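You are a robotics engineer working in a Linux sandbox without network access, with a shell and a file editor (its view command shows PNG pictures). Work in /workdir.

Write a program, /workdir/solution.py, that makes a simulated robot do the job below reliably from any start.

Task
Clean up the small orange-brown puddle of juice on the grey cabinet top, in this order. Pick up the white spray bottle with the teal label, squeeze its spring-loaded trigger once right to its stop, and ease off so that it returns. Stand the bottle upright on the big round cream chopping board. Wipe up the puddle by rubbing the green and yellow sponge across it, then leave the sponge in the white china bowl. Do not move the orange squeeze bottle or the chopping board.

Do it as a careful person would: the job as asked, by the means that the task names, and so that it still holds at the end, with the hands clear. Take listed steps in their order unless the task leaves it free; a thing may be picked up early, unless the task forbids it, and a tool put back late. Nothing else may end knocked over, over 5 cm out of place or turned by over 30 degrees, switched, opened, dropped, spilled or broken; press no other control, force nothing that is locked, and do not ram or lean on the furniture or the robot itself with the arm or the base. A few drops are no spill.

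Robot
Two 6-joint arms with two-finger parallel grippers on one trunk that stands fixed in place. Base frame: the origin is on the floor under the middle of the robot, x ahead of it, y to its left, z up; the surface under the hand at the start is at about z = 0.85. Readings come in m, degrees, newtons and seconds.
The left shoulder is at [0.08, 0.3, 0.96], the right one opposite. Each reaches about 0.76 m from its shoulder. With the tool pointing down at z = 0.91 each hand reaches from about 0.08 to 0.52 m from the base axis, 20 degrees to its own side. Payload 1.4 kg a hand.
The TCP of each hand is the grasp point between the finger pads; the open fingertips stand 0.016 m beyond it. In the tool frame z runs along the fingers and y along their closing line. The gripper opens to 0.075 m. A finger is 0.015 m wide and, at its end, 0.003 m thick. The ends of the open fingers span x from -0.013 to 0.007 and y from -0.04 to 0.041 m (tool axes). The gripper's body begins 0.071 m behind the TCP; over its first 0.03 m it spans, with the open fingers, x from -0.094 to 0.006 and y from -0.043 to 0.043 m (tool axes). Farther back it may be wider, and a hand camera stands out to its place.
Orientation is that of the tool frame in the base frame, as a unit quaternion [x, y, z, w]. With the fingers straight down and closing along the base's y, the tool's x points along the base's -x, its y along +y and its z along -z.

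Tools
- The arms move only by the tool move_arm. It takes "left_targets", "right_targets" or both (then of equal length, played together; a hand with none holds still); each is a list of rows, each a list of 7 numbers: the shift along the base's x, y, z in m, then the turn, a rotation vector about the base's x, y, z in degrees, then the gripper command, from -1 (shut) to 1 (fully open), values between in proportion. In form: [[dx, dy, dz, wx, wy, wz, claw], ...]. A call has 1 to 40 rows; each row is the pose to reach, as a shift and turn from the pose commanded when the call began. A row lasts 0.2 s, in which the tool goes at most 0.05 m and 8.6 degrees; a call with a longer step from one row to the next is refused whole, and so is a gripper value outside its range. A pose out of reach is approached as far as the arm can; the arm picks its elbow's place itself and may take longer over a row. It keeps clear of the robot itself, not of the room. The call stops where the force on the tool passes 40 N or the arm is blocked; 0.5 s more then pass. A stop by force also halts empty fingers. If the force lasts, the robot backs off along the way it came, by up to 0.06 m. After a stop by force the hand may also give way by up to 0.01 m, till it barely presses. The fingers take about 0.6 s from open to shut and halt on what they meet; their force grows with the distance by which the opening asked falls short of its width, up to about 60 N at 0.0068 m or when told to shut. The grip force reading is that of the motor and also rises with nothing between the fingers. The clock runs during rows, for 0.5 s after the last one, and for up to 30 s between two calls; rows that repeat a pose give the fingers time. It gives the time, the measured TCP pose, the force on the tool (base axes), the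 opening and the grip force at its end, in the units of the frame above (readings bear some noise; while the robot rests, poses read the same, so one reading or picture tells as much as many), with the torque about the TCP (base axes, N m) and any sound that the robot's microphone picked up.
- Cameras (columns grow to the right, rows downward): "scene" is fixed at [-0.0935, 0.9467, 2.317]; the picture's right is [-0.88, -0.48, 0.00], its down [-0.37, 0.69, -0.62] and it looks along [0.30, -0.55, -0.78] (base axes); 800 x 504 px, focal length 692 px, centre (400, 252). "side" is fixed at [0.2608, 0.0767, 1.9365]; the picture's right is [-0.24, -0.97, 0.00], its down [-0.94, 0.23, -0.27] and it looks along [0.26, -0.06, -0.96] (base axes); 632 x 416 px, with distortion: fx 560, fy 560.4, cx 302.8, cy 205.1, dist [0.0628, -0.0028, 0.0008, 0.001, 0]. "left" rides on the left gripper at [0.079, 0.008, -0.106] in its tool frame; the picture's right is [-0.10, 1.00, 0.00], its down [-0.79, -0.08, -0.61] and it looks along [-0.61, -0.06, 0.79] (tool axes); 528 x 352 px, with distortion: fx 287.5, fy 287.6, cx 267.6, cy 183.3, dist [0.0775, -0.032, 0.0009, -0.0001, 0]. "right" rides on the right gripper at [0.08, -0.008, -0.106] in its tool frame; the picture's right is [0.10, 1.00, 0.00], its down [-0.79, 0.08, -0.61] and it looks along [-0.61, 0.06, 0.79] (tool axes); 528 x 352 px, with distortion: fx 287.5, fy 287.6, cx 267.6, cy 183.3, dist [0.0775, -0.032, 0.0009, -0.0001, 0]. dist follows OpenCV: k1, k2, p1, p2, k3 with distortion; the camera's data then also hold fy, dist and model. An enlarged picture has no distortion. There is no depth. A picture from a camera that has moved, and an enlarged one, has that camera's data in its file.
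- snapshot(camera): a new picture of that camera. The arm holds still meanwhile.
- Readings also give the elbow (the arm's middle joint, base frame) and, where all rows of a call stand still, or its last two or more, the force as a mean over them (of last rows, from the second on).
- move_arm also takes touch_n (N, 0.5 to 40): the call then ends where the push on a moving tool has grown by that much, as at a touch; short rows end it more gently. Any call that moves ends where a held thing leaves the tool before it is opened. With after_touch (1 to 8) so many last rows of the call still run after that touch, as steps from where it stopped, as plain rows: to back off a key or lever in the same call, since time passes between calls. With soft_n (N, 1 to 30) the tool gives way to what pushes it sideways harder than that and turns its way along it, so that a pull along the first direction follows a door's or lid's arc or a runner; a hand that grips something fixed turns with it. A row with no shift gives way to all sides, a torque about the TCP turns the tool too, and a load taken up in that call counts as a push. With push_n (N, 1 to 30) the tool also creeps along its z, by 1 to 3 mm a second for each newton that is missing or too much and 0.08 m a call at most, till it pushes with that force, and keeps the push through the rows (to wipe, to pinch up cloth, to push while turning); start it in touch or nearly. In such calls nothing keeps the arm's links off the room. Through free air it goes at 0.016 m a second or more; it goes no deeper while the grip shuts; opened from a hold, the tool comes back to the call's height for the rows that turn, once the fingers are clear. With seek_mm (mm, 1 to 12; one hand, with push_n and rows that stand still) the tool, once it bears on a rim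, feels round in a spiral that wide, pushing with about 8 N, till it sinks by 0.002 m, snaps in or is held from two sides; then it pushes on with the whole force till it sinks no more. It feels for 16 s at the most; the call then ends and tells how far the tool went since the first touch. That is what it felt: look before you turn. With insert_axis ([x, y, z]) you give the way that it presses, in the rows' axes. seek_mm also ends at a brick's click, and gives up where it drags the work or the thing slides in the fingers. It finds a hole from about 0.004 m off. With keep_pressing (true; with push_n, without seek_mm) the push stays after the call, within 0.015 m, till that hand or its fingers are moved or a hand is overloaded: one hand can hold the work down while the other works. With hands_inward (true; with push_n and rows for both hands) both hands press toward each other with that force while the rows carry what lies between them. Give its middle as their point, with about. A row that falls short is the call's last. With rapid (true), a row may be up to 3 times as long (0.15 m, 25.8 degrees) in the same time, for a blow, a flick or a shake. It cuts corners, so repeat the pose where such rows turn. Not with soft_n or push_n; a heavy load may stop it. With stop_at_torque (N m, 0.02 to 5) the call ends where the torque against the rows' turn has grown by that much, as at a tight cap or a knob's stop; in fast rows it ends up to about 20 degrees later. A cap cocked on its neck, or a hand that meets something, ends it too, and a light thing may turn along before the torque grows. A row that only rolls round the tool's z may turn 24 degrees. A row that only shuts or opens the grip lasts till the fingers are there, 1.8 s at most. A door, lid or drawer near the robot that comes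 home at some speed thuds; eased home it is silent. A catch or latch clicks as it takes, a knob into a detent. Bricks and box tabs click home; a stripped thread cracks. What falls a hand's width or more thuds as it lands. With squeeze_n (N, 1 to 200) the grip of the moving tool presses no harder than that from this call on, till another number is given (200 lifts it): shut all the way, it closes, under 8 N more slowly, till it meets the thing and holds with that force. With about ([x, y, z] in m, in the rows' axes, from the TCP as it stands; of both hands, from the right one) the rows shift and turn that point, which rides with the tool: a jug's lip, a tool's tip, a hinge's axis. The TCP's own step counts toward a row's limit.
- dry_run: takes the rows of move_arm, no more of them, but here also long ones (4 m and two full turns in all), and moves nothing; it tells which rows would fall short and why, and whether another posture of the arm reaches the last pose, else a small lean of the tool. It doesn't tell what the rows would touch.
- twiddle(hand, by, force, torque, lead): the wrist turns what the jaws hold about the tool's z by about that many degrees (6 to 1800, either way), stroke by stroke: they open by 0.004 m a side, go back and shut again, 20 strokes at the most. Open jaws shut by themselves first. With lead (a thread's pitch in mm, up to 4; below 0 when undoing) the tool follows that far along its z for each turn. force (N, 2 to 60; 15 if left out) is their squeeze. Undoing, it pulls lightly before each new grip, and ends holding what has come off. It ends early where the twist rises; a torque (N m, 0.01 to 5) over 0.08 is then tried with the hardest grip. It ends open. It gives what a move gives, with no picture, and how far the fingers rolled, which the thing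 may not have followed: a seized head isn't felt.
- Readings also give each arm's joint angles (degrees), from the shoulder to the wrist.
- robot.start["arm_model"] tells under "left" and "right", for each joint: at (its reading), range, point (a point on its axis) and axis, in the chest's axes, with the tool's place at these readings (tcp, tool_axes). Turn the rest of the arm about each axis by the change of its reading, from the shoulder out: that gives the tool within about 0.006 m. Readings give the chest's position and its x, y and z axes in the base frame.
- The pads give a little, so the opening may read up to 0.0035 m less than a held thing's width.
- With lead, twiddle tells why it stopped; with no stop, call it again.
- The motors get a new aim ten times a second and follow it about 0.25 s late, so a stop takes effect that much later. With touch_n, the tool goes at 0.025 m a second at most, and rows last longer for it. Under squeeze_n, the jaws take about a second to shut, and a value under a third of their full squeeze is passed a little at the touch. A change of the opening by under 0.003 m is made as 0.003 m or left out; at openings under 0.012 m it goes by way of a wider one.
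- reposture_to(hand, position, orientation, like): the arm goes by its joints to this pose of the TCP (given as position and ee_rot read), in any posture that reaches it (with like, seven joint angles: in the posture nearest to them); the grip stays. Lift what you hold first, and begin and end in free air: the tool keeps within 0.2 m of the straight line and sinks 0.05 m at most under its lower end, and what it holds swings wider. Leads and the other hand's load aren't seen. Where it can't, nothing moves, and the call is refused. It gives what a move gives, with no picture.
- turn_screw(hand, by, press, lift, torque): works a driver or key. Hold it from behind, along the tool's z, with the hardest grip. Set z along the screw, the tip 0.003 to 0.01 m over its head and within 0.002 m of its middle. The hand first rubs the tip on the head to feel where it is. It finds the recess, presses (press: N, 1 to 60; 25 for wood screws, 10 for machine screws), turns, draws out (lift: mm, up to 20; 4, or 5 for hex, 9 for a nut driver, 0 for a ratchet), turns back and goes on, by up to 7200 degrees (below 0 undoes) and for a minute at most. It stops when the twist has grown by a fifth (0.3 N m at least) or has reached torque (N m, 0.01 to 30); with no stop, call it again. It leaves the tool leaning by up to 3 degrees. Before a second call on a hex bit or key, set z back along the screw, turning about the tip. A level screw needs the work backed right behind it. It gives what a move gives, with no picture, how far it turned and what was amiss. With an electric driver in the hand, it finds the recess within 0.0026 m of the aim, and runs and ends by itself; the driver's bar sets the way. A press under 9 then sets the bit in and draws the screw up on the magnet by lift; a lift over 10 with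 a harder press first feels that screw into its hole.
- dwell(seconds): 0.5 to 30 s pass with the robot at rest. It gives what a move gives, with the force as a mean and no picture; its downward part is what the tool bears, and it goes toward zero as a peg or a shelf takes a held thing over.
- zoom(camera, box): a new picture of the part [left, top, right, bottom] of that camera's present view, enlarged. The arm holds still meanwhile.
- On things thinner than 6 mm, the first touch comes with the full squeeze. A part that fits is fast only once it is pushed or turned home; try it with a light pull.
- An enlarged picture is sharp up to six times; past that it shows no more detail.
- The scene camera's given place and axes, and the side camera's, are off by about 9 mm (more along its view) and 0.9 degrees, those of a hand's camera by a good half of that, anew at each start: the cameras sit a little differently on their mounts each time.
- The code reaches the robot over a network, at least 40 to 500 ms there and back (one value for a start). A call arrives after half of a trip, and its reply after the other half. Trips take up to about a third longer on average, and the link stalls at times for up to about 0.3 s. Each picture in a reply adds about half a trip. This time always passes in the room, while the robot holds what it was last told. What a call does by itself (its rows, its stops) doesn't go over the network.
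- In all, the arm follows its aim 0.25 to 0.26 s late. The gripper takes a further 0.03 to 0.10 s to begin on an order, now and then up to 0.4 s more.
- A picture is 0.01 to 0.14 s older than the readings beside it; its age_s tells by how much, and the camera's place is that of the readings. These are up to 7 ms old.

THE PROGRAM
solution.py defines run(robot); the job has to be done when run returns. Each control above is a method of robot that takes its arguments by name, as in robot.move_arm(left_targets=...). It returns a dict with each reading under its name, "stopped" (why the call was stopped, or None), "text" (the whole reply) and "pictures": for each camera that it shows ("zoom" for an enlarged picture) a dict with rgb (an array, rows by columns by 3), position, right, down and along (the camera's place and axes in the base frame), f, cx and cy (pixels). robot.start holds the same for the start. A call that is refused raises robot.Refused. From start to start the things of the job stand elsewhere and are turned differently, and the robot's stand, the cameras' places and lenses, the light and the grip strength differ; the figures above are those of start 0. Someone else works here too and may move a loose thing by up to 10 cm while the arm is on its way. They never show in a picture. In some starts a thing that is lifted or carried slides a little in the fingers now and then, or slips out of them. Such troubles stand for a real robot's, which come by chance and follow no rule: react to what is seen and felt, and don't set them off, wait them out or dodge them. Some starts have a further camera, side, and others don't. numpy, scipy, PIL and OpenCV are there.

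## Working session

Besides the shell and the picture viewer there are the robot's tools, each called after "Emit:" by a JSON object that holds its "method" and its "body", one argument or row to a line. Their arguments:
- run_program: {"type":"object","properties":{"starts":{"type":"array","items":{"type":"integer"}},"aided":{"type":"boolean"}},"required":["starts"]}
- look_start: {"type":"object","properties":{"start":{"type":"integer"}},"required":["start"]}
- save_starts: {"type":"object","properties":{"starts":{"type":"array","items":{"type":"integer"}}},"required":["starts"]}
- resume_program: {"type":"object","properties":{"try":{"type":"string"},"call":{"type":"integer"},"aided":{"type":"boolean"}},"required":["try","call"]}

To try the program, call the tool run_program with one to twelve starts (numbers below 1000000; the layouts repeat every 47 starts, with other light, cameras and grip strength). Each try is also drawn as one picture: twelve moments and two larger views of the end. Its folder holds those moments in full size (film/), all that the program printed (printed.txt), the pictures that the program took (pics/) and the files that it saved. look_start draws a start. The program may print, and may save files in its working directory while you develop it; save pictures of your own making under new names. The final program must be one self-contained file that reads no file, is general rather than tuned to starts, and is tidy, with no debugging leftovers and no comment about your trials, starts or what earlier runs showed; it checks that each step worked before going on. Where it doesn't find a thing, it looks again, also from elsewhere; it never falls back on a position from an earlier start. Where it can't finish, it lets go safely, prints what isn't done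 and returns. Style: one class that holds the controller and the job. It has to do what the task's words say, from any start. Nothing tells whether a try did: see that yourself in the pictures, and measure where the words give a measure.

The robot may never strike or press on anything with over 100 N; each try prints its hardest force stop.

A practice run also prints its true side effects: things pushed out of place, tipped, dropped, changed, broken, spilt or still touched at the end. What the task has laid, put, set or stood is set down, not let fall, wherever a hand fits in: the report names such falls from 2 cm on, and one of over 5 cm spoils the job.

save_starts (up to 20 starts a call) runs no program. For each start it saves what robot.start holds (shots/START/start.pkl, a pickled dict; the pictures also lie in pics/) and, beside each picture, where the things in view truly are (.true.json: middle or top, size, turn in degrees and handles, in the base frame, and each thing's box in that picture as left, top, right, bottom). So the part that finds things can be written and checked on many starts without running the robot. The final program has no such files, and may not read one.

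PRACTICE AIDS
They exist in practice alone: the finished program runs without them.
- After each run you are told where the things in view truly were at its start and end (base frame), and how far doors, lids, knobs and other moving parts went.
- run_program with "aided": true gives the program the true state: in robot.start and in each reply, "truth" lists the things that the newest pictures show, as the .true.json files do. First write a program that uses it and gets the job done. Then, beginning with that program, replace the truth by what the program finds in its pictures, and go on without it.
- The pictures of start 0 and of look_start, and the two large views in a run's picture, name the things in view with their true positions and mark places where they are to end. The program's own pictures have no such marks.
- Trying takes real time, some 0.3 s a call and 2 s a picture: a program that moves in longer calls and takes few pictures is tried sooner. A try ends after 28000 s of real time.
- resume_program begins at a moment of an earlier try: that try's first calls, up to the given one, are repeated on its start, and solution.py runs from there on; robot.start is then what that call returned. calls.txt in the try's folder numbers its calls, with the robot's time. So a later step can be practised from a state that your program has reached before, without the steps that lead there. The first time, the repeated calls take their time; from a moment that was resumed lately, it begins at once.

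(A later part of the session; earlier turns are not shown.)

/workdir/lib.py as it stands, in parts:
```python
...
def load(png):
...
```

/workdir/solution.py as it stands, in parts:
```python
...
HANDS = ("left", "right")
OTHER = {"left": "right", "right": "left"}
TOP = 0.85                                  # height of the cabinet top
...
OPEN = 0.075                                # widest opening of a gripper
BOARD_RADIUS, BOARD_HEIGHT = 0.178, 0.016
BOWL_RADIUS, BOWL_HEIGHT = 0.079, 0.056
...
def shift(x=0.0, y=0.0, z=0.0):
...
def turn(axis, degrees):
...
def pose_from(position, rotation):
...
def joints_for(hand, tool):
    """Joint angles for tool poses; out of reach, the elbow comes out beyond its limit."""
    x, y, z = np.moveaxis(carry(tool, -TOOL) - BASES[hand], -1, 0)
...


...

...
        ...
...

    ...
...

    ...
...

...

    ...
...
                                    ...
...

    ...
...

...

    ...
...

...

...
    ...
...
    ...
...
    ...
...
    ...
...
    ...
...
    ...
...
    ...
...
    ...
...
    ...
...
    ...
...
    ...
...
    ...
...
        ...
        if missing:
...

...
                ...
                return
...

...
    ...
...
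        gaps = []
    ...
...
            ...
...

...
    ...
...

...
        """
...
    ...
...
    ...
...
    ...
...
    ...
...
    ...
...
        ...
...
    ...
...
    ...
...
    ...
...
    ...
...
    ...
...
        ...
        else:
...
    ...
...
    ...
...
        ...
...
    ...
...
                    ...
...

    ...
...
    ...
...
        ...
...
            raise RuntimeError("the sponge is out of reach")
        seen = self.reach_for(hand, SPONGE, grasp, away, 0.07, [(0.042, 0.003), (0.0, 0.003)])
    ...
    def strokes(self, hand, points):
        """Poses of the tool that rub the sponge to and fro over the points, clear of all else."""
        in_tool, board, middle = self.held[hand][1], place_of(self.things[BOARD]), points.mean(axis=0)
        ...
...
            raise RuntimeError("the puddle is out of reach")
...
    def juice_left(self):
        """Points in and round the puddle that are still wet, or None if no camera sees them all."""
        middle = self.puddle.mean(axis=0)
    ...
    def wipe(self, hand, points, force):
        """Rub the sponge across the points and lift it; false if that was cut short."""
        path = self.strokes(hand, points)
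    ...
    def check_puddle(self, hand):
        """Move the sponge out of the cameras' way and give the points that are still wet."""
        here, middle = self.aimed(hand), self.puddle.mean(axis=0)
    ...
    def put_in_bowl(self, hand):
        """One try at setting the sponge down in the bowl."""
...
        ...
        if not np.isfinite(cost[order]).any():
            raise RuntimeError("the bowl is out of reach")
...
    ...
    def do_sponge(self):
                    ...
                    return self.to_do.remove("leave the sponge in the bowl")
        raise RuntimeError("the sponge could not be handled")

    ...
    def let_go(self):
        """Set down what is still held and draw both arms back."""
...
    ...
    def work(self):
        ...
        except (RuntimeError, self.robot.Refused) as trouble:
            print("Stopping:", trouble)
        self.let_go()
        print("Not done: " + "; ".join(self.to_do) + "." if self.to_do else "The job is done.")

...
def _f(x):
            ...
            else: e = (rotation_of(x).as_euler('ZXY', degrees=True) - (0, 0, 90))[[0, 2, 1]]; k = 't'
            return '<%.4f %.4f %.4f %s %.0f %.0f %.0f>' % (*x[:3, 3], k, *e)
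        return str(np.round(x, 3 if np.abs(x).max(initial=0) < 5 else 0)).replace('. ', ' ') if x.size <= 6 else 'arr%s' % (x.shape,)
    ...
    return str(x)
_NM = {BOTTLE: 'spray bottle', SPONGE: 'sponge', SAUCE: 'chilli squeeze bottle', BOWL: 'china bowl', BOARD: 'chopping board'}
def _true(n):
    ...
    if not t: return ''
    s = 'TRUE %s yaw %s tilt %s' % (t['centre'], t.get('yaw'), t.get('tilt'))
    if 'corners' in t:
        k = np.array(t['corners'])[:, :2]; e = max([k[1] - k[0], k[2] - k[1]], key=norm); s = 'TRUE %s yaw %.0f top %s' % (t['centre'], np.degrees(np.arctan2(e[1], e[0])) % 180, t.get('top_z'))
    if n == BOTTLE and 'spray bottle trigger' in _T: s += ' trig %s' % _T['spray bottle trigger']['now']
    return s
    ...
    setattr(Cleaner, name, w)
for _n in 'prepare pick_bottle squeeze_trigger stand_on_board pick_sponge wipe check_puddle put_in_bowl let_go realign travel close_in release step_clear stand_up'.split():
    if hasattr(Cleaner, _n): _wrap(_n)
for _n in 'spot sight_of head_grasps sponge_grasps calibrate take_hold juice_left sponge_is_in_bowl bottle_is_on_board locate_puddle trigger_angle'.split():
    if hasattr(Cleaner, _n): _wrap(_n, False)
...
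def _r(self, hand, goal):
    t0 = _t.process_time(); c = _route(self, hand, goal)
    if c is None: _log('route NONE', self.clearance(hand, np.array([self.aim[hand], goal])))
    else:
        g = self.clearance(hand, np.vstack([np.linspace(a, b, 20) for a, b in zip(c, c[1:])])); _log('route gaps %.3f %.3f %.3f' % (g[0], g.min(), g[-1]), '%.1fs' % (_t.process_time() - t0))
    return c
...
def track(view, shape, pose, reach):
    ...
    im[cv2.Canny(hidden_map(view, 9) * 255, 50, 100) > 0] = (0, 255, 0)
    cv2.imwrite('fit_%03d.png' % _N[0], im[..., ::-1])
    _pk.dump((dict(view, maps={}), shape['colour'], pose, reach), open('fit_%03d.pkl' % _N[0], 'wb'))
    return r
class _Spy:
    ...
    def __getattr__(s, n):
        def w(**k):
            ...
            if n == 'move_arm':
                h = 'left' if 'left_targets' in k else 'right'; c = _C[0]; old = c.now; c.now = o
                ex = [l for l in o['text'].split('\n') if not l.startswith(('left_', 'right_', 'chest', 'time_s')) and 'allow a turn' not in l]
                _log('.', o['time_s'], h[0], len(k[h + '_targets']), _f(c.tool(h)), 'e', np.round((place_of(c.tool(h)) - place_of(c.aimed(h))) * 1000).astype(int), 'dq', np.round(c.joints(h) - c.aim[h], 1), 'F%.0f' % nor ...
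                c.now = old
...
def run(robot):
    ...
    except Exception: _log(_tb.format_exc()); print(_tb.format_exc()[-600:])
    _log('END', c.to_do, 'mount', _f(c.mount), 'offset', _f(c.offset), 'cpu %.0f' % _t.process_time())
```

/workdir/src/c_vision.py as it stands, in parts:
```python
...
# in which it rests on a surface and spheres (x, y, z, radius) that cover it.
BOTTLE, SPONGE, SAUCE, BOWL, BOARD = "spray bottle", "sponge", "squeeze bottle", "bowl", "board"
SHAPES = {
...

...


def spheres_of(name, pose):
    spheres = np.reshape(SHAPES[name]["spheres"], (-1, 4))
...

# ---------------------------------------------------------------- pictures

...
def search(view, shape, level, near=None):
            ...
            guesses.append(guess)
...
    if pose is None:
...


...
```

View /workdir/v/a.png

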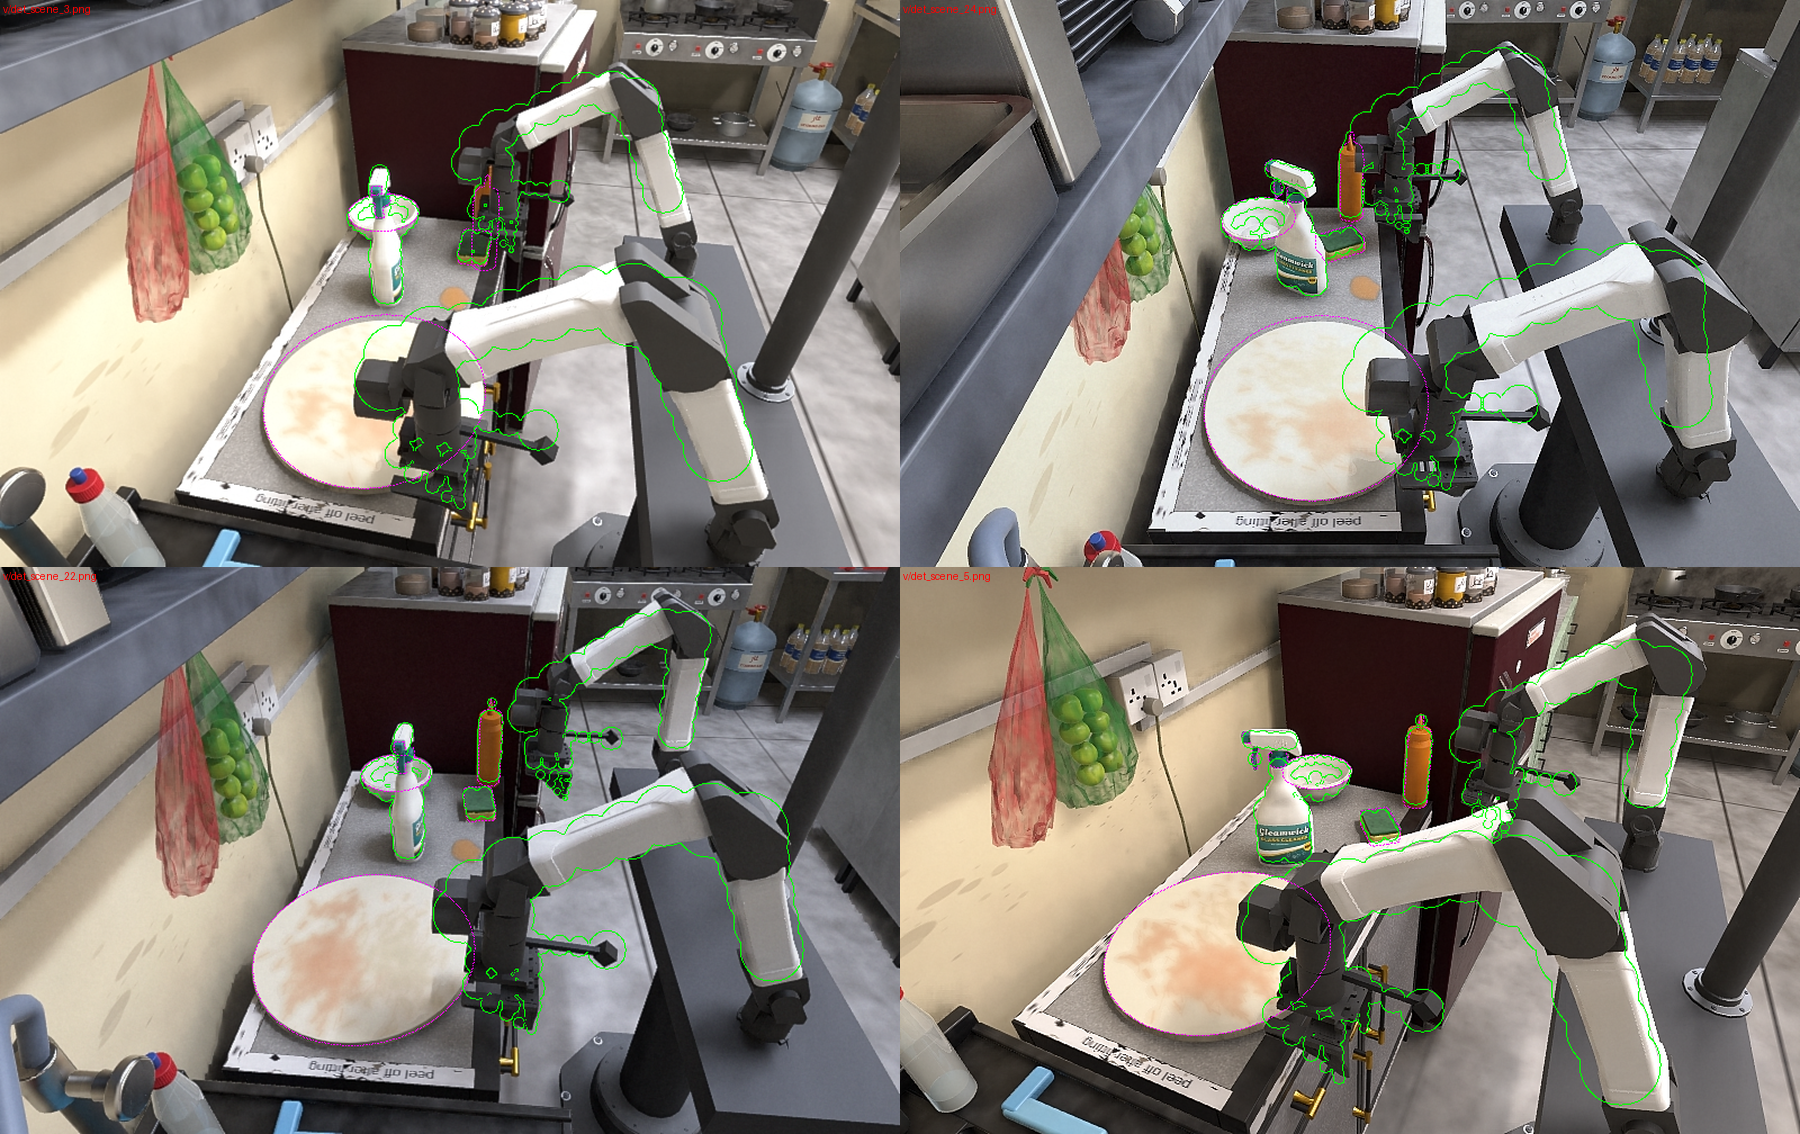

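```bash
cd /workdir && python - <<'E'
s=open('src/c_vision.py').read()
s=s.replace('''    return best_fit(view, shape, guesses[:5], [0.02, 0.02, 1e-5, 0.01, 0.01, 20])
''','''    score, pose = best_fit(view, shape, guesses[:5], [0.02, 0.02, 0.006, 0.5, 0.5, 20])
    if pose is None:
        return score, pose
    pixel, pose = project(view, carry(pose, shape["anchor"])), levelled(shape, pose, level)
    anchor = carry(pose, shape["anchor"])
    return score, shift(*on_level(view, pixel, anchor[2]) - anchor) @ pose
''')
s=s.replace('''def spheres_of(name, pose):''','''def levelled(shape, pose, level):
    """The nearest pose in which a thing rests on a surface at this height."""
    rest = max(shape["rests"], key=lambda candidate: candidate[2, :3] @ pose[2, :3])
    offset, anchor = carry(rest, shape["anchor"]), carry(pose, shape["anchor"])
    return shift(*anchor[:2], level) @ turn(Z, heading_of(pose @ inv(rest))) @ shift(*-offset[:2]) @ rest


def spheres_of(name, pose):''')
open('src/c_vision.py','w').write(s)
E
cat > src/d_job.py <<'E'
# ---------------------------------------------------------------- controller and job

SURE = 0.45                                 # score from which a thing counts as seen
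PARKED = {"left": np.array([-5.0, -50, 135, 33, 0, 0]), "right": np.array([18.0, -50, 135, 33, 0, 0])}
BACK = np.array([0.0, 0.0, -1.0])           # the way a tool withdraws, in its own frame
HEAD = shift(0.002, 0, 0.254)               # where the spray bottle is held
TRIGGER = shift(0.014, 0, 0.204)            # middle between its trigger and the back of its collar
CARRY_HEIGHT = 0.045                        # of the bottle's foot above the top
HOLD_WIDTH = {BOTTLE: (0.019, 0.029), SPONGE: (0.022, 0.064)}
PINCH_WIDTH = (0.043, 0.0555)               # across the collar and the trigger at its stop
BOTTLE_WEIGHT = 6.4


class Cleaner:
    """Drives both arms, keeps track of the things and does the job step by step."""

    def __init__(self, robot):
        self.robot, self.now = robot, robot.start
        self.random = np.random.default_rng(0)
        self.command = {hand: self.tool(hand) for hand in HANDS}        # pose the robot was told
        self.aim = {hand: self.joints(hand) for hand in HANDS}          # posture that is meant by it
        self.bias = {hand: np.zeros(6) for hand in HANDS}
        self.lead = {hand: np.zeros(6) for hand in HANDS}
        self.load = dict.fromkeys(HANDS, 0.0)
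        self.opening = dict.fromkeys(HANDS, OPEN)
        self.mount = {hand: shift() for hand in HANDS}                  # error of each hand camera
        self.offset = {camera: np.zeros(3) for camera in ("scene", "side") if camera in robot.start["pictures"]}
        self.grey = {}
        self.things, self.puddle = {}, None
        self.held = {}                                                  # hand: (name, pose in the tool)
        self.right_edge = place_of(self.tool("right"))[Y] - 0.055       # bounds of what is known to be free
        self.far_edge = 0.7
        self.to_do = ["squeeze the trigger", "stand the bottle on the board", "wipe up the puddle",
                      "leave the sponge in the bowl"]

    # ------------------------------------------------------------ readings

    def tool(self, hand):
        return pose_from(self.now[hand + "_position"], Rotation.from_quat(self.now[hand + "_ee_rot"]))

    def joints(self, hand):
        return joints_for(hand, self.tool(hand))

    def aimed(self, hand):
        return tool_pose(hand, self.aim[hand])

    def width(self, hand):
        return self.now[hand + "_grip_width"]

    def holds(self, hand):
        """Whether the hand still has its load; a lost one is forgotten."""
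        if hand in self.held and self.width(hand) < 0.012:
            print(f"The {self.held.pop(hand)[0]} slipped out of the {hand} hand.")
            self.load[hand], self.bias[hand] = 0.0, np.zeros(6)
        return hand in self.held

    # ------------------------------------------------------------ moving

    def follow(self, hand, path, load=None, **options):
        """Play postures with sag and friction fed forward; false if the move was cut short."""
        path = np.clip(path, LOWEST - (0, 0, 3, 0, 0, 0), HIGHEST)
        loads = np.linspace(self.load[hand], self.load[hand] if load is None else load, len(path) + 1)[1:]
        leads = []
        for step in np.diff(np.vstack([self.joints(hand), path]), axis=0):
            self.lead[hand] = np.clip(self.lead[hand] + 4 * step, -FRICTION, FRICTION)
            leads.append(self.lead[hand])
        told = np.clip(path + sag(hand, path, loads) + self.bias[hand] + leads, LOWEST - (0, 0, 4, 0, 0, 0), HIGHEST)
        poses = [self.command[hand]]
        for pose in tool_pose(hand, told):
            poses.extend(between(poses[-1], pose, 0.048, 8.3))
        self.load[hand], self.aim[hand] = loads[-1], path[-1]
        had_load = hand in self.held
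        for first in range(1, len(poses), 40):
            chunk, start = np.array(poses[first:first + 40]), self.command[hand]
            rows = np.column_stack([place_of(chunk) - place_of(start),
                                    (rotation_of(chunk) * rotation_of(start).inv()).as_rotvec(degrees=True),
                                    np.full(len(chunk), 2 * self.opening[hand] / OPEN - 1)])
            self.now = self.robot.move_arm(**{hand + "_targets": rows.tolist()}, **options)
            self.command[hand] = chunk[-1]
            if self.now["stopped"] or "out of reach" in self.now["text"]:
                self.command = {each: self.tool(each) for each in HANDS}
                self.aim[hand] = self.joints(hand)
                for each in HANDS:
                    self.holds(each)
                return False
        return self.holds(hand) == had_load

    def stay(self, hand, rows=1, **options):
        return self.follow(hand, [self.aim[hand]] * rows, **options)

    def grip(self, hand, opening, **options):
        """Move only the fingers."""
        self.opening[hand] = opening
        self.now = self.robot.move_arm(**{hand + "_targets": [[0] * 6 + [2 * opening / OPEN - 1]] * 2}, **options)
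        if self.now["stopped"]:
            self.command = {each: self.tool(each) for each in HANDS}

    def settle(self, hand, tolerance=0.002):
        """Trim the command until the tool is read where it is meant to be."""
        for _ in range(4):
            if apart(self.tool(hand), self.aimed(hand))[0] < tolerance:
                break
            self.bias[hand] = np.clip(self.bias[hand] + 0.8 * (self.aim[hand] - self.joints(hand)), -2.5, 2.5)
            if not self.stay(hand, 2):
                return False
        return True

    def straight(self, hand, goal, step=0.012):
        return joints_for(hand, between(self.aimed(hand), goal, step, 300 * step))

    def line(self, hand, goal, step=0.012, **options):
        return self.follow(hand, self.straight(hand, goal, step), **options)

    def body(self, hand, joints):
        """Spheres that cover an arm and its load."""
        if hand in self.held:
            return arm_spheres(hand, joints, self.width(hand), spheres_of(*self.held[hand]))
        return arm_spheres(hand, joints)

    def standing(self, ignore=()):
        """Spheres that cover the things which no hand holds."""
        ignore = [*ignore, *(name for name, _ in self.held.values())]
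        return np.vstack([np.zeros((0, 4))] + [spheres_of(name, pose) for name, pose in self.things.items()
                                               if name not in ignore])

    def clearance(self, hand, joints, ignore=()):
        """Gap between the arm, in each posture, and all that it should not touch."""
        gaps = np.zeros(np.shape(joints)[:-1])
        walls = [block((0.22, -2, 0), (2, self.right_edge - 0.03, 1.4)), block((0.5, 0.47, 0), (2, 2, 1.4)),
                 block((self.far_edge + 0.03, -2, 0), (2, 2, 2)), block((0.45, -2, 1.42), (2, 2, 2))]
        if BOARD in self.things and BOARD not in ignore:
            walls.append((self.things[BOARD], (BOARD_RADIUS, BOARD_RADIUS, BOARD_HEIGHT), BOARD_RADIUS))
        others = self.standing(ignore)
        if OTHER[hand] not in ignore:
            others = np.vstack([others, np.column_stack(self.body(OTHER[hand], self.aim[OTHER[hand]]))])
        for first in range(0, gaps.size, 200):
            centres, radii = self.body(hand, np.reshape(joints, (-1, 6))[first:first + 200])
            gap = np.min([solid_distance(wall, centres) for wall in walls], axis=0)
            gap = (np.minimum(gap, centres[..., Z] - TOP + 0.04 * ("top" in ignore)) - radii).min(axis=-1)
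            near = others[np.all((others[:, :3] > centres.min(axis=(0, 1)) - 0.14)
                                 & (others[:, :3] < centres.max(axis=(0, 1)) + 0.14), axis=1)]
            if len(near):
                gap = np.minimum(gap, sphere_gap((centres, radii), (near[:, :3], near[:, 3])))
            gaps.flat[first:first + 200] = gap
        return gaps

    def crowding(self, hand, joints, ignore=()):
        """Cost of coming close to things; the last axis of postures is one move."""
        gap = self.clearance(hand, joints, ignore).min(axis=-1)
        return np.where(gap < 0.002, np.inf, 8 * ramp(gap, 0.04, 0.0) ** 3)

    def route(self, hand, goal):
        """Corners of a short way in joint space that keeps well clear, or None."""
        start = self.aim[hand]
        needed = min(0.008, self.clearance(hand, np.array([start, goal])).min() - 0.003)

        def rate(corners, count):
            share = np.linspace(0, 1, count, endpoint=False)[:, None]
            joints = (corners[:, :-1, None] + share * np.diff(corners, axis=1)[:, :, None]).reshape(len(corners), -1, 6)
            steps = np.repeat(norm(np.diff(corners, axis=1), axis=-1) / count, count, axis=1)
            gap = self.clearance(hand, joints)
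            cost = steps * (1 + 30 * ramp(gap, 0.045, 0.0) ** 2 + 1e4 * np.maximum(needed - gap, 0))
            return cost.sum(axis=1), gap.min(axis=1), steps.sum(axis=1)

        best = np.linspace(start, goal, 4)
        for rounds, spread in enumerate((12, 30, 8, 40, 15, 6, 50, 20, 8, None)):
            cost, gap, length = np.ravel(rate(best[None], 25))
            if gap >= needed and (cost <= 1.3 * length or rounds >= 3):
                return best
            if spread is None:
                return None
            trials = np.repeat(best[None], 80, axis=0)
            trials[1:, 1:3] += spread * self.random.normal(size=(79, 1, 6))
            trials[1:, 1:3] += spread * self.random.normal(size=(79, 2, 6)) / 2
            trials[:, 1:3] = np.clip(trials[:, 1:3], LOWEST + 3, HIGHEST - 3)
            best = trials[rate(trials, 12)[0].argmin()]

    def travel(self, hand, goal):
        """Go to a posture through free air."""
        if np.abs(goal - self.aim[hand]).max() < 0.1:
            return True
        corners = self.route(hand, goal)
        if corners is None:
            self.step_clear(hand)
            corners = self.route(hand, goal)
        if corners is None:
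            return False
        dense = np.vstack([np.linspace(a, b, 40) for a, b in zip(corners, corners[1:])])
        poses = tool_pose(hand, dense)
        distance, angle = apart(poses[1:], poses[:-1])
        pace = 0.35 + 0.65 * ramp(self.clearance(hand, dense[1:]), 0.02, 0.07)
        rows = np.max([distance / 0.035, angle / 7, np.abs(np.diff(dense, axis=0)).max(axis=1) / 8], axis=0) / pace
        clock = np.r_[0, np.cumsum(rows)]
        times = np.linspace(0, clock[-1], int(clock[-1]) + 2)[1:]
        return self.follow(hand, np.column_stack([np.interp(times, clock, joint) for joint in dense.T]))

    def step_clear(self, hand):
        """Make the short straight move that frees the hand best."""
        here = self.aimed(hand)
        way, distance, rise, lean = combinations(range(0, 360, 30), (0, 0.03, 0.06), (0, 0.03, 0.06), (0, -15))
        share = np.linspace(0.2, 1, 5)[:, None]
        lever = turn(Z, self.aim[hand][0])
        moves = (shift(*place_of(here)) @ turn(Z, way) @ shift(share * distance, 0, share * rise) @ turn(Z, -way)
                 @ lever @ turn(Y, share * lean) @ inv(lever) @ shift(*-place_of(here)) @ here)
        joints = joints_for(hand, moves)
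        gain = np.minimum(self.clearance(hand, joints, ("top", BOARD)), 0.05).mean(axis=0) + 0.1 * rise
        gain -= 0.01 * distance + 1e-5 * np.abs(lean) + (slack(joints).min(axis=0) < 0)
        return self.line(hand, moves[-1, gain.argmax()])

    def park(self, hand):
        return self.travel(hand, PARKED[hand])

    # ------------------------------------------------------------ looking

    def fixed_view(self, camera, picture):
        view = make_view(picture, shift(*self.offset[camera]))
        view["grey"] = self.grey.get(camera, view["grey"])
        view["grey"] = self.grey[camera] = top_colour(view)
        return view

    def zoom(self, camera, low, high):
        """Enlarged view of a box in the room from a fixed camera."""
        whole = make_view(self.robot.start["pictures"][camera], shift(*self.offset[camera]))
        pixels = project(whole, np.array(list(product(*zip(low, high)))))
        size = np.array(whole["rgb"].shape[1::-1])
        corner = np.clip(pixels.min(axis=0), 0, size - 60)
        box = np.r_[corner, np.clip(pixels.max(axis=0), corner + 60, size)].astype(int)
        return self.fixed_view(camera, self.robot.zoom(camera=camera, box=box.tolist())["pictures"]["zoom"])

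    def overview(self, camera):
        return self.zoom(camera, (0.40, -0.44, TOP), (0.80, 0.36, TOP + 0.2))

    def hand_view(self, hand):
        tool = self.tool(hand)
        view = make_view(self.robot.snapshot(camera=hand)["pictures"][hand], tool @ self.mount[hand] @ inv(tool))
        view["covers"] = [carry(tool, finger(side, self.width(hand), 0.08, 0.001)) for side in (-1, 1)]
        view["covers"].append(carry(tool, slab([(0.007, -0.069), (-0.06, -0.069), (0.007, -0.085)], 0.058)))
        return view

    def screened(self, view, *names):
        """The view, told of the arms and of the other things that may hide the named ones."""
        arms = [np.column_stack(self.body(hand, self.joints(hand))) + (0, 0, 0, 0.006) for hand in HANDS]
        return dict(view, screens=np.vstack([self.standing(names)] + ([] if view["covers"] else arms)))

    def calibrate(self, hand):
        """Find from the open fingertips how the hand's camera sits on its mount."""
        tool = self.tool(hand)
        view = dict(self.hand_view(hand), covers=[])
        guesses = tool @ shift(*combinations((-0.005, 0, 0.005), (-0.005, 0, 0.005), [0]))
        agreed, seen = max((fit_outline(view, FINGERTIPS, guess, [0.005] * 3 + [0.3] * 3) for guess in guesses),
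                           key=lambda fit: fit[0])
        if agreed > 0.4:
            self.mount[hand] = inv(seen) @ tool @ self.mount[hand]
        return agreed > 0.6

    def note(self, name, pose):
        self.things[name] = pose
        radius = {BOARD: 0.11, BOWL: BOWL_RADIUS, SAUCE: 0.027, SPONGE: 0.031, BOTTLE: 0.029}[name]
        self.right_edge = min(self.right_edge, pose[Y, 3] - radius)
        self.far_edge = max(self.far_edge, pose[X, 3] + radius)

    def level_at(self, place):
        """Height of the surface under a point."""
        on_board = norm((place - place_of(self.things[BOARD]))[..., :2], axis=-1) < BOARD_RADIUS
        return TOP + BOARD_HEIGHT * on_board

    def spot(self, view, name):
        """Best (score, pose) of a thing in a view: where it was, or else anywhere."""
        view, shape, found = self.screened(view, name), SHAPES[name], [(0.0, None)]
        rises = name != BOARD and BOARD in self.things
        if name in self.things:
            near = carry(self.things[name], shape["anchor"])
            found.append(search(view, shape, self.level_at(near) if rises else TOP, near))
        if found[-1][0] < SURE + 0.1:
            found.append(search(view, shape, TOP))
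            if rises and found[-1][0] > SURE and self.level_at(place_of(found[-1][1])) > TOP:
                found[-1] = search(view, shape, TOP + BOARD_HEIGHT, place_of(found[-1][1]))
        return max(found, key=lambda match: match[0])

    def look(self, *names):
        """Update the named things from the fixed cameras; gives those that were not seen."""
        best = dict.fromkeys(names, SURE)
        for camera in self.offset:
            doubtful = [name for name in names if best[name] < SURE + 0.15]
            view = self.overview(camera) if doubtful else None
            for name in doubtful:
                score, pose = self.spot(view, name)
                if score > best[name]:
                    best[name] = score
                    self.note(name, pose)
        return [name for name in names if best[name] == SURE]

    def lookouts(self):
        """Views of the top from the cameras of the free hands, from one place after another."""
        for hand, heading in product(("right", "left"), (25, 0, 50)):
            side = 1 if hand == "left" else -1
            goal = joints_for(hand, shift(0.36, side * 0.2, 1.1) @ pointing(-side * heading, 80))
            if hand not in self.held and self.travel(hand, goal):
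                view = self.hand_view(hand)
                self.park(hand)
                yield dict(view, grey=top_colour(view))

    def find(self, *names):
        """Update the named things, looking again and from elsewhere if need be."""
        missing = self.look(*names)
        if missing:
            for hand in HANDS:
                if hand not in self.held:
                    self.park(hand)
            missing = self.look(*missing)
        for view in self.lookouts() if missing else ():
            for name in list(missing):
                score, pose = self.spot(view, name)
                if score > SURE:
                    self.note(name, pose)
                    missing.remove(name)
            if not missing:
                break
        if missing:
            raise RuntimeError("not found: " + ", ".join(missing))

    def locate_puddle(self):
        views = [self.overview(camera) for camera in self.offset]
        for source in (views, self.lookouts()):
            found = [find_puddle(self.screened(view), self.things[BOARD]) for view in source]
            score, points = max(found, key=lambda match: match[0], default=(0.0, None))
            if score > 0.35:
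                self.puddle = points
                return
        raise RuntimeError("the puddle was not found")

    def realign(self, error):
        """Shift all that the fixed cameras tell by the error that a hand has found."""
        error = error * (1, 1, 0)
        self.offset = {camera: offset + error for camera, offset in self.offset.items()}
        self.things = {name: shift(*error) @ pose for name, pose in self.things.items()}
        self.far_edge, self.right_edge = self.far_edge + error[X], self.right_edge + error[Y]
        if self.puddle is not None:
            self.puddle = self.puddle + error

    def survey(self, views):
        """Take in the layout from one view of each fixed camera, and make the cameras agree."""
        gaps = []
        for name in SHAPES:
            found = [match for match in (self.spot(view, name) for view in views) if match[0] > SURE]
            if len(found) == 2 and apart(found[0][1], found[1][1])[0] < 0.08:
                gaps.append((place_of(found[1][1]) - place_of(found[0][1])) * (1, 1, 0))
                self.things[name] = shift(*0.6 * gaps[-1]) @ found[0][1]
            elif found:
                self.things[name] = max(found, key=lambda match: match[0])[1]
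        if gaps:
            self.offset["scene"] += 0.6 * np.median(gaps, axis=0)
            self.offset["side"] -= 0.4 * np.median(gaps, axis=0)

    def prepare(self):
        self.survey([self.fixed_view(camera, self.robot.start["pictures"][camera]) for camera in self.offset])
        for hand in HANDS:
            self.step_clear(hand)
            if not self.park(hand) and not self.park(hand):
                raise RuntimeError(f"the {hand} arm cannot be drawn back")
            if not self.calibrate(hand) and self.travel(hand, PARKED[hand] + (0, 0, -10, 35, 0, 0)):
                self.calibrate(hand)
                self.park(hand)
        self.things = {}
        self.survey([self.overview(camera) for camera in self.offset])

    # ------------------------------------------------------------ guided reaching

    def sight_of(self, hand, name, expected, reach):
        """Pose of a thing as the hand's camera sees it, or None."""
        score, pose = track(self.hand_view(hand), SHAPES[name], expected, reach)
        return pose if score > 0.4 else None

    def close_in(self, hand, name, expected, grasp, away, stages):
        """Steer the tool to the pose `grasp` on a thing, stopping at (distance, tolerance) to look.

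        Gives the thing's pose as last seen, or None if it is not where it was expected.
        """
        anchor = SHAPES[name]["anchor"]
        seen = self.sight_of(hand, name, expected, 0.05)
        if seen is None:
            return None
        for distance, tolerance in stages:
            offset = grasp @ shift(*distance * away)
            for _ in range(4):
                goal = seen @ offset
                if slack(joints_for(hand, goal)) < 2:
                    goal[:3, :3] = (expected @ offset)[:3, :3]
                if slack(joints_for(hand, goal)) < -3 or not self.line(hand, goal, 0.008):
                    return None
                self.settle(hand, 0.6 * tolerance)
                expected = shift(*carry(seen, anchor) - carry(expected, anchor)) @ expected
                seen = self.sight_of(hand, name, expected, 0.015)
                if seen is None or norm(carry(seen, anchor) - carry(expected, anchor)) > 0.025:
                    return None
                if apart(self.tool(hand), seen @ offset)[0] < tolerance:
                    break
        return seen if apart(self.tool(hand), seen @ grasp)[0] < 0.007 else None

    def reach_for(self, hand, name, grasp, away, standoff, stages):
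        """Bring the open fingers round a standing thing; gives its pose as the hand sees it, or None."""
        planned = self.things[name]
        ready = joints_for(hand, planned @ grasp @ shift(*standoff * away))
        if not self.travel(hand, ready):
            return None
        hidden = self.look(name)
        if apart(planned, self.things[name])[0] > 0.02:
            return None
        seen = self.close_in(hand, name, planned, grasp, away, stages)
        if seen is None:
            self.line(hand, tool_pose(hand, ready))
        elif not hidden:
            self.realign(carry(seen, SHAPES[name]["anchor"]) - carry(planned, SHAPES[name]["anchor"]))
        return seen

    def take_hold(self, hand, name, in_tool, squeeze):
        self.grip(hand, 0.0, squeeze_n=squeeze)
        if HOLD_WIDTH[name][0] < self.width(hand) < HOLD_WIDTH[name][1]:
            self.held[hand] = name, in_tool
        return hand in self.held

    def release(self, hand, away, distance):
        """Open gently and withdraw along a direction of the tool."""
        if hand in self.held:
            name, in_tool = self.held.pop(hand)
            pose = self.tool(hand) @ in_tool
            self.things[name] = levelled(SHAPES[name], pose, self.level_at(place_of(pose)))
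            self.grip(hand, min(OPEN, self.width(hand) + 0.014))
        self.grip(hand, OPEN)
        self.load[hand] = 0.0
        self.line(hand, self.aimed(hand) @ shift(*distance * away))
        self.bias[hand] = np.zeros(6)

    # ------------------------------------------------------------ the spray bottle

    def locate_bottle(self):
        """Find all things, then the bottle's heading from a close look."""
        self.find(*SHAPES)
        collar, found = carry(self.things[BOTTLE], SHAPES[BOTTLE]["anchor"]), []
        for camera in self.offset:
            view = self.screened(self.zoom(camera, collar - 0.09, collar + 0.07), BOTTLE)
            found.append(search(view, SHAPES[BOTTLE], self.level_at(collar), collar))
            if found[-1][0] > 0.65:
                break
        score, pose = max(found, key=lambda match: match[0])
        if score > SURE:
            self.note(BOTTLE, pose)

    def head_grasps(self, hand, bottle):
        """Best (cost, grasp, hold) on the head, from behind or in front. Shutting turns it from grasp to hold."""
        end, skew, pitch = combinations((0, 180), range(-45, 46, 5), (-8, -4, 0, 4, 8, 12, 16, 22))
        grasps = HEAD @ pointing(end + skew, pitch)
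        tools = bottle @ grasps
        joints = joints_for(hand, np.stack([tools @ shift(z=-0.12), tools @ shift(z=-0.06), tools,
                                            shift(z=CARRY_HEIGHT) @ tools], axis=1))
        cost = strain(joints).max(axis=1) + strain(joints[:, -1] + sag(hand, joints[:, -1], BOTTLE_WEIGHT))
        cost += (skew / np.where(end, 18, 22)) ** 2 + ((pitch - 10) / 18) ** 2
        reach = 0.705 - 0.0035 * pitch
        cost += 2 * ramp(norm((place_of(self.things[BOARD]) - BASES[hand])[:2]) - reach, 0.04, 0.11) ** 2
        usable = np.isfinite(cost)
        cost[usable] += self.crowding(hand, joints[usable], (BOTTLE, OTHER[hand]))
        best = cost.argmin()
        return cost[best], grasps[best], HEAD @ pointing(end[best], pitch[best])

    def pick_bottle(self, hands):
        """One try at lifting the bottle by its head; gives the hand that has it, or None."""
        self.locate_bottle()
        plans = {hand: self.head_grasps(hand, self.things[BOTTLE]) for hand in HANDS}
        hand = min(HANDS, key=lambda each: plans[each][0] + 20 * (each not in hands))
        cost, grasp, hold = plans[hand]
        if not np.isfinite(cost):
            raise RuntimeError("the spray bottle is out of reach")
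        self.park(OTHER[hand])
        seen = self.reach_for(hand, BOTTLE, grasp, BACK, 0.12, [(0.075, 0.005), (0.0, 0.003)])
        if seen is None:
            return None
        if not self.take_hold(hand, BOTTLE, inv(hold), 200):
            self.release(hand, BACK, 0.1)
            return None
        rise = TOP + CARRY_HEIGHT - self.things[BOTTLE][Z, 3]
        self.held[hand] = BOTTLE, inv(self.aimed(hand)) @ levelled(
            SHAPES[BOTTLE], self.aimed(hand) @ inv(hold), self.things[BOTTLE][Z, 3])
        if self.line(hand, shift(z=0.01) @ self.aimed(hand), 0.002, load=BOTTLE_WEIGHT):
            self.line(hand, shift(z=rise - 0.01) @ self.aimed(hand), 0.008) and self.settle(hand, 0.006)
        return hand

    def bottle_spots(self, hand, xs, ys, headings, height):
        """Poses of the held bottle, upright at these places, with the arm's postures and their cost."""
        in_tool = self.held[hand][1]
        facing = 0 if in_tool[Z, X] > 0 else 180
        poses = shift(xs, ys, height) @ turn(Z, headings + facing)
        joints = joints_for(hand, poses @ inv(in_tool))
        cost = strain(joints)
        usable = np.isfinite(cost)
        cost[usable] += strain(joints[usable] + sag(hand, joints[usable], BOTTLE_WEIGHT))
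        distance, angle = apart(poses, self.aimed(hand) @ in_tool)
        return poses, joints, cost / 2 + distance + angle / 200

    def carry_bottle(self, hand, pose):
        """Carry the bottle straight to a pose; None if there is no free way, else whether it got there."""
        path = self.straight(hand, pose @ inv(self.held[hand][1]))
        if slack(path).min() < -2 or self.clearance(hand, path, ("top", BOARD)).min() < min(
                0.015, self.clearance(hand, self.aim[hand], ("top", BOARD)) - 0.003):
            return None
        return self.follow(hand, path) and self.settle(hand, 0.006)

    def stations(self, hand):
        """Poses for the held bottle, best first, each with the other hand's pinch on its trigger."""
        other, side = OTHER[hand], 1 if hand == "right" else -1
        xs, ys, headings = combinations(np.arange(0.44, 0.70, 0.02), np.arange(-0.2, 0.21, 0.025),
                                        side * np.arange(20, 81, 6))
        poses, joints, cost = self.bottle_spots(hand, xs, ys, headings, TOP + CARRY_HEIGHT)
        facing = 0 if self.held[hand][1][Z, X] > 0 else 180
        pinch = TRIGGER @ pointing(facing - side * 90, -15) @ shift(z=-0.005)
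        pinching = joints_for(other, (poses @ pinch)[:, None] @ shift(z=[0, -0.05, -0.1]))
        cost += strain(pinching).max(axis=1) + 2 * (1 - self.footing(place_of(poses)))
        order = np.argsort(cost)[:min(400, np.isfinite(cost).sum())]
        cost[order] += self.crowding(hand, joints[order, None], ("top", BOARD, other))
        cost[order] += self.crowding(other, pinching[order], (hand,))
        return [(poses[index], pinch) for index in order[np.argsort(cost[order])] if np.isfinite(cost[index])]

    def footing(self, places):
        """How surely there is flat, dry support under points: from 0 to 1."""
        board = place_of(self.things[BOARD])
        corners = [place_of(self.things[name])[:2] for name in (SPONGE, SAUCE, BOWL)]
        hull = cv2.convexHull(np.vstack([corners, board[:2] + circle(0.1, 12)]).astype(np.float32))
        inside = np.array([cv2.pointPolygonTest(hull, (float(x), float(y)), True) for x, y, _ in places])
        from_rim = np.abs(norm((places - board)[:, :2], axis=1) - BOARD_RADIUS)
        from_puddle = norm((places - self.puddle.mean(axis=0))[:, :2], axis=1)
        return ramp(inside, -0.04, 0.0) * ramp(from_rim, 0.03, 0.07) * ramp(from_puddle, 0.04, 0.09)

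    def squeeze_trigger(self, hand):
        """One try at pinching the trigger to its stop with the free hand and letting it return."""
        other = OTHER[hand]
        for station, pinch in self.stations(hand):
            arrived = self.carry_bottle(hand, station)
            if arrived is not None:
                break
        else:
            raise RuntimeError("there is no room to squeeze the trigger")
        ready = station @ pinch @ shift(*0.1 * BACK)
        if not arrived or not self.travel(other, joints_for(other, ready)) or not self.holds(hand):
            return False
        seen = self.close_in(other, BOTTLE, station, pinch, BACK, [(0.04, 0.003), (0.0, 0.002)])
        squeezed = False
        if seen is not None and self.holds(hand):
            self.grip(other, 0.0, squeeze_n=200)
            squeezed = PINCH_WIDTH[0] < self.width(other) < PINCH_WIDTH[1]
            self.grip(other, OPEN)
        self.line(other, self.aimed(other) @ shift(*apart(self.aimed(other), ready)[0] * BACK))
        return squeezed

    def set_down(self, hand, poses, joints, cost):
        """Stand the bottle under the cheapest of these poses that it can be carried to; None if there is none."""
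        order = np.argsort(cost)[:min(300, np.isfinite(cost).sum())]
        leaving = joints_for(hand, tool_pose(hand, joints[order])[:, None] @ shift(z=[0, -0.05, -0.1]))
        cost = cost[order] + self.crowding(hand, leaving, ("top", BOARD)) + strain(leaving).max(axis=1) / 4
        for pose in poses[order[np.argsort(cost)][:np.isfinite(cost).sum()]]:
            board = self.things[BOARD]
            arrived = self.carry_bottle(hand, pose)
            if arrived is None:
                continue
            self.look(BOARD)
            if not arrived or apart(board, self.things[BOARD])[0] > 0.02:
                return False
            drop = pose[Z, 3] - self.level_at(place_of(pose))
            if not (self.line(hand, shift(z=-drop) @ self.aimed(hand), 0.005) and self.stay(hand, 6, load=0.0)):
                return False
            self.bias[hand] = np.zeros(6)
            self.stay(hand)
            self.release(hand, BACK, 0.1)
            return True
        return None

    def stand_on_board(self, hand):
        """One try at standing the bottle on the board, or else where the other hand can take it."""
        board, other = place_of(self.things[BOARD]), OTHER[hand]
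        dx, dy, headings = combinations(np.arange(-0.1, 0.101, 0.01), np.arange(-0.1, 0.101, 0.01), range(-80, 81, 8))
        spots = self.bottle_spots(hand, board[X] + dx, board[Y] + dy, headings, TOP + CARRY_HEIGHT)
        off_centre = np.where(np.hypot(dx, dy) > 0.101, np.inf, (np.hypot(dx, dy) / 0.05) ** 2)
        if self.set_down(hand, *spots[:2], spots[2] + off_centre) is not None:
            return HANDS
        xs, ys, headings = combinations(np.arange(0.46, 0.74, 0.02), np.arange(-0.16, 0.24, 0.02), range(-60, 61, 10))
        poses, joints, cost = self.bottle_spots(hand, xs, ys, headings, TOP + CARRY_HEIGHT)
        taking = joints_for(other, tool_pose(hand, joints))
        cost += 2 * strain(taking + sag(other, taking, BOTTLE_WEIGHT))
        cost += np.where(self.footing(place_of(poses)) < 0.95, np.inf, 0)
        if self.set_down(hand, poses, joints, cost) is None:
            raise RuntimeError("the board is out of reach")
        return [other]

    def bottle_is_on_board(self):
        self.find(BOARD, BOTTLE)
        gap = place_of(self.things[BOTTLE]) - place_of(self.things[BOARD])
        return norm(gap[:2]) < BOARD_RADIUS - 0.055 and tilt_of(self.things[BOTTLE]) < 10

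    def do_bottle(self):
        hand, takers = None, HANDS
        for _ in range(14):
            if hand is None:
                hand = self.pick_bottle(takers)
            elif "squeeze the trigger" in self.to_do:
                if self.squeeze_trigger(hand):
                    self.to_do.remove("squeeze the trigger")
            else:
                self.park(OTHER[hand])
                if self.holds(hand):
                    takers = self.stand_on_board(hand)
            if hand is not None and not self.holds(hand):
                if self.opening[hand] < OPEN:
                    self.release(hand, BACK, 0.1)
                self.look(BOTTLE)
                for each in (OTHER[hand], hand):
                    self.park(each)
                hand = None
                if "squeeze the trigger" not in self.to_do and self.bottle_is_on_board():
                    return self.to_do.remove("stand the bottle on the board")
        raise RuntimeError("the spray bottle could not be handled")

    # ------------------------------------------------------------ the sponge

    def sponge_grasps(self, hand):
        """Best (cost, grasp, way out) across the sponge's width."""
        end, skew, pitch, lean, along = combinations((0, 180), (-8, 0, 8), range(38, 111, 6), range(-24, 25, 6),
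                                                     (-0.012, 0.0, 0.012))
        grasps = turn(Z, end) @ shift(along, 0, 0.008) @ pointing(skew, pitch, lean)
        away = -np.column_stack([np.cos(np.radians(pitch)), 0 * pitch, np.sin(np.radians(pitch))])
        tools = self.things[SPONGE] @ grasps
        joints = joints_for(hand, np.stack([tools @ shift(*(gap * away).T) for gap in (0, 0.035, 0.07)], axis=1))
        cost = strain(joints).max(axis=1) + (skew / 7) ** 2 + (lean / 12) ** 2 + ((pitch - 48) / 35) ** 2
        cost += (along / 0.02) ** 2
        order = np.argsort(cost)[:min(1200, np.isfinite(cost).sum())]
        if not len(order):
            return np.inf, None, None
        cost[order] += self.crowding(hand, joints[order], (SPONGE, "top", OTHER[hand]))
        best = order[cost[order].argmin()]
        return cost[best], grasps[best], away[best]

    def pick_sponge(self, hand):
        """One try at lifting the sponge."""
        self.find(SPONGE)
        self.look(SAUCE, BOWL)
        cost, grasp, away = self.sponge_grasps(hand)
        if not np.isfinite(cost):
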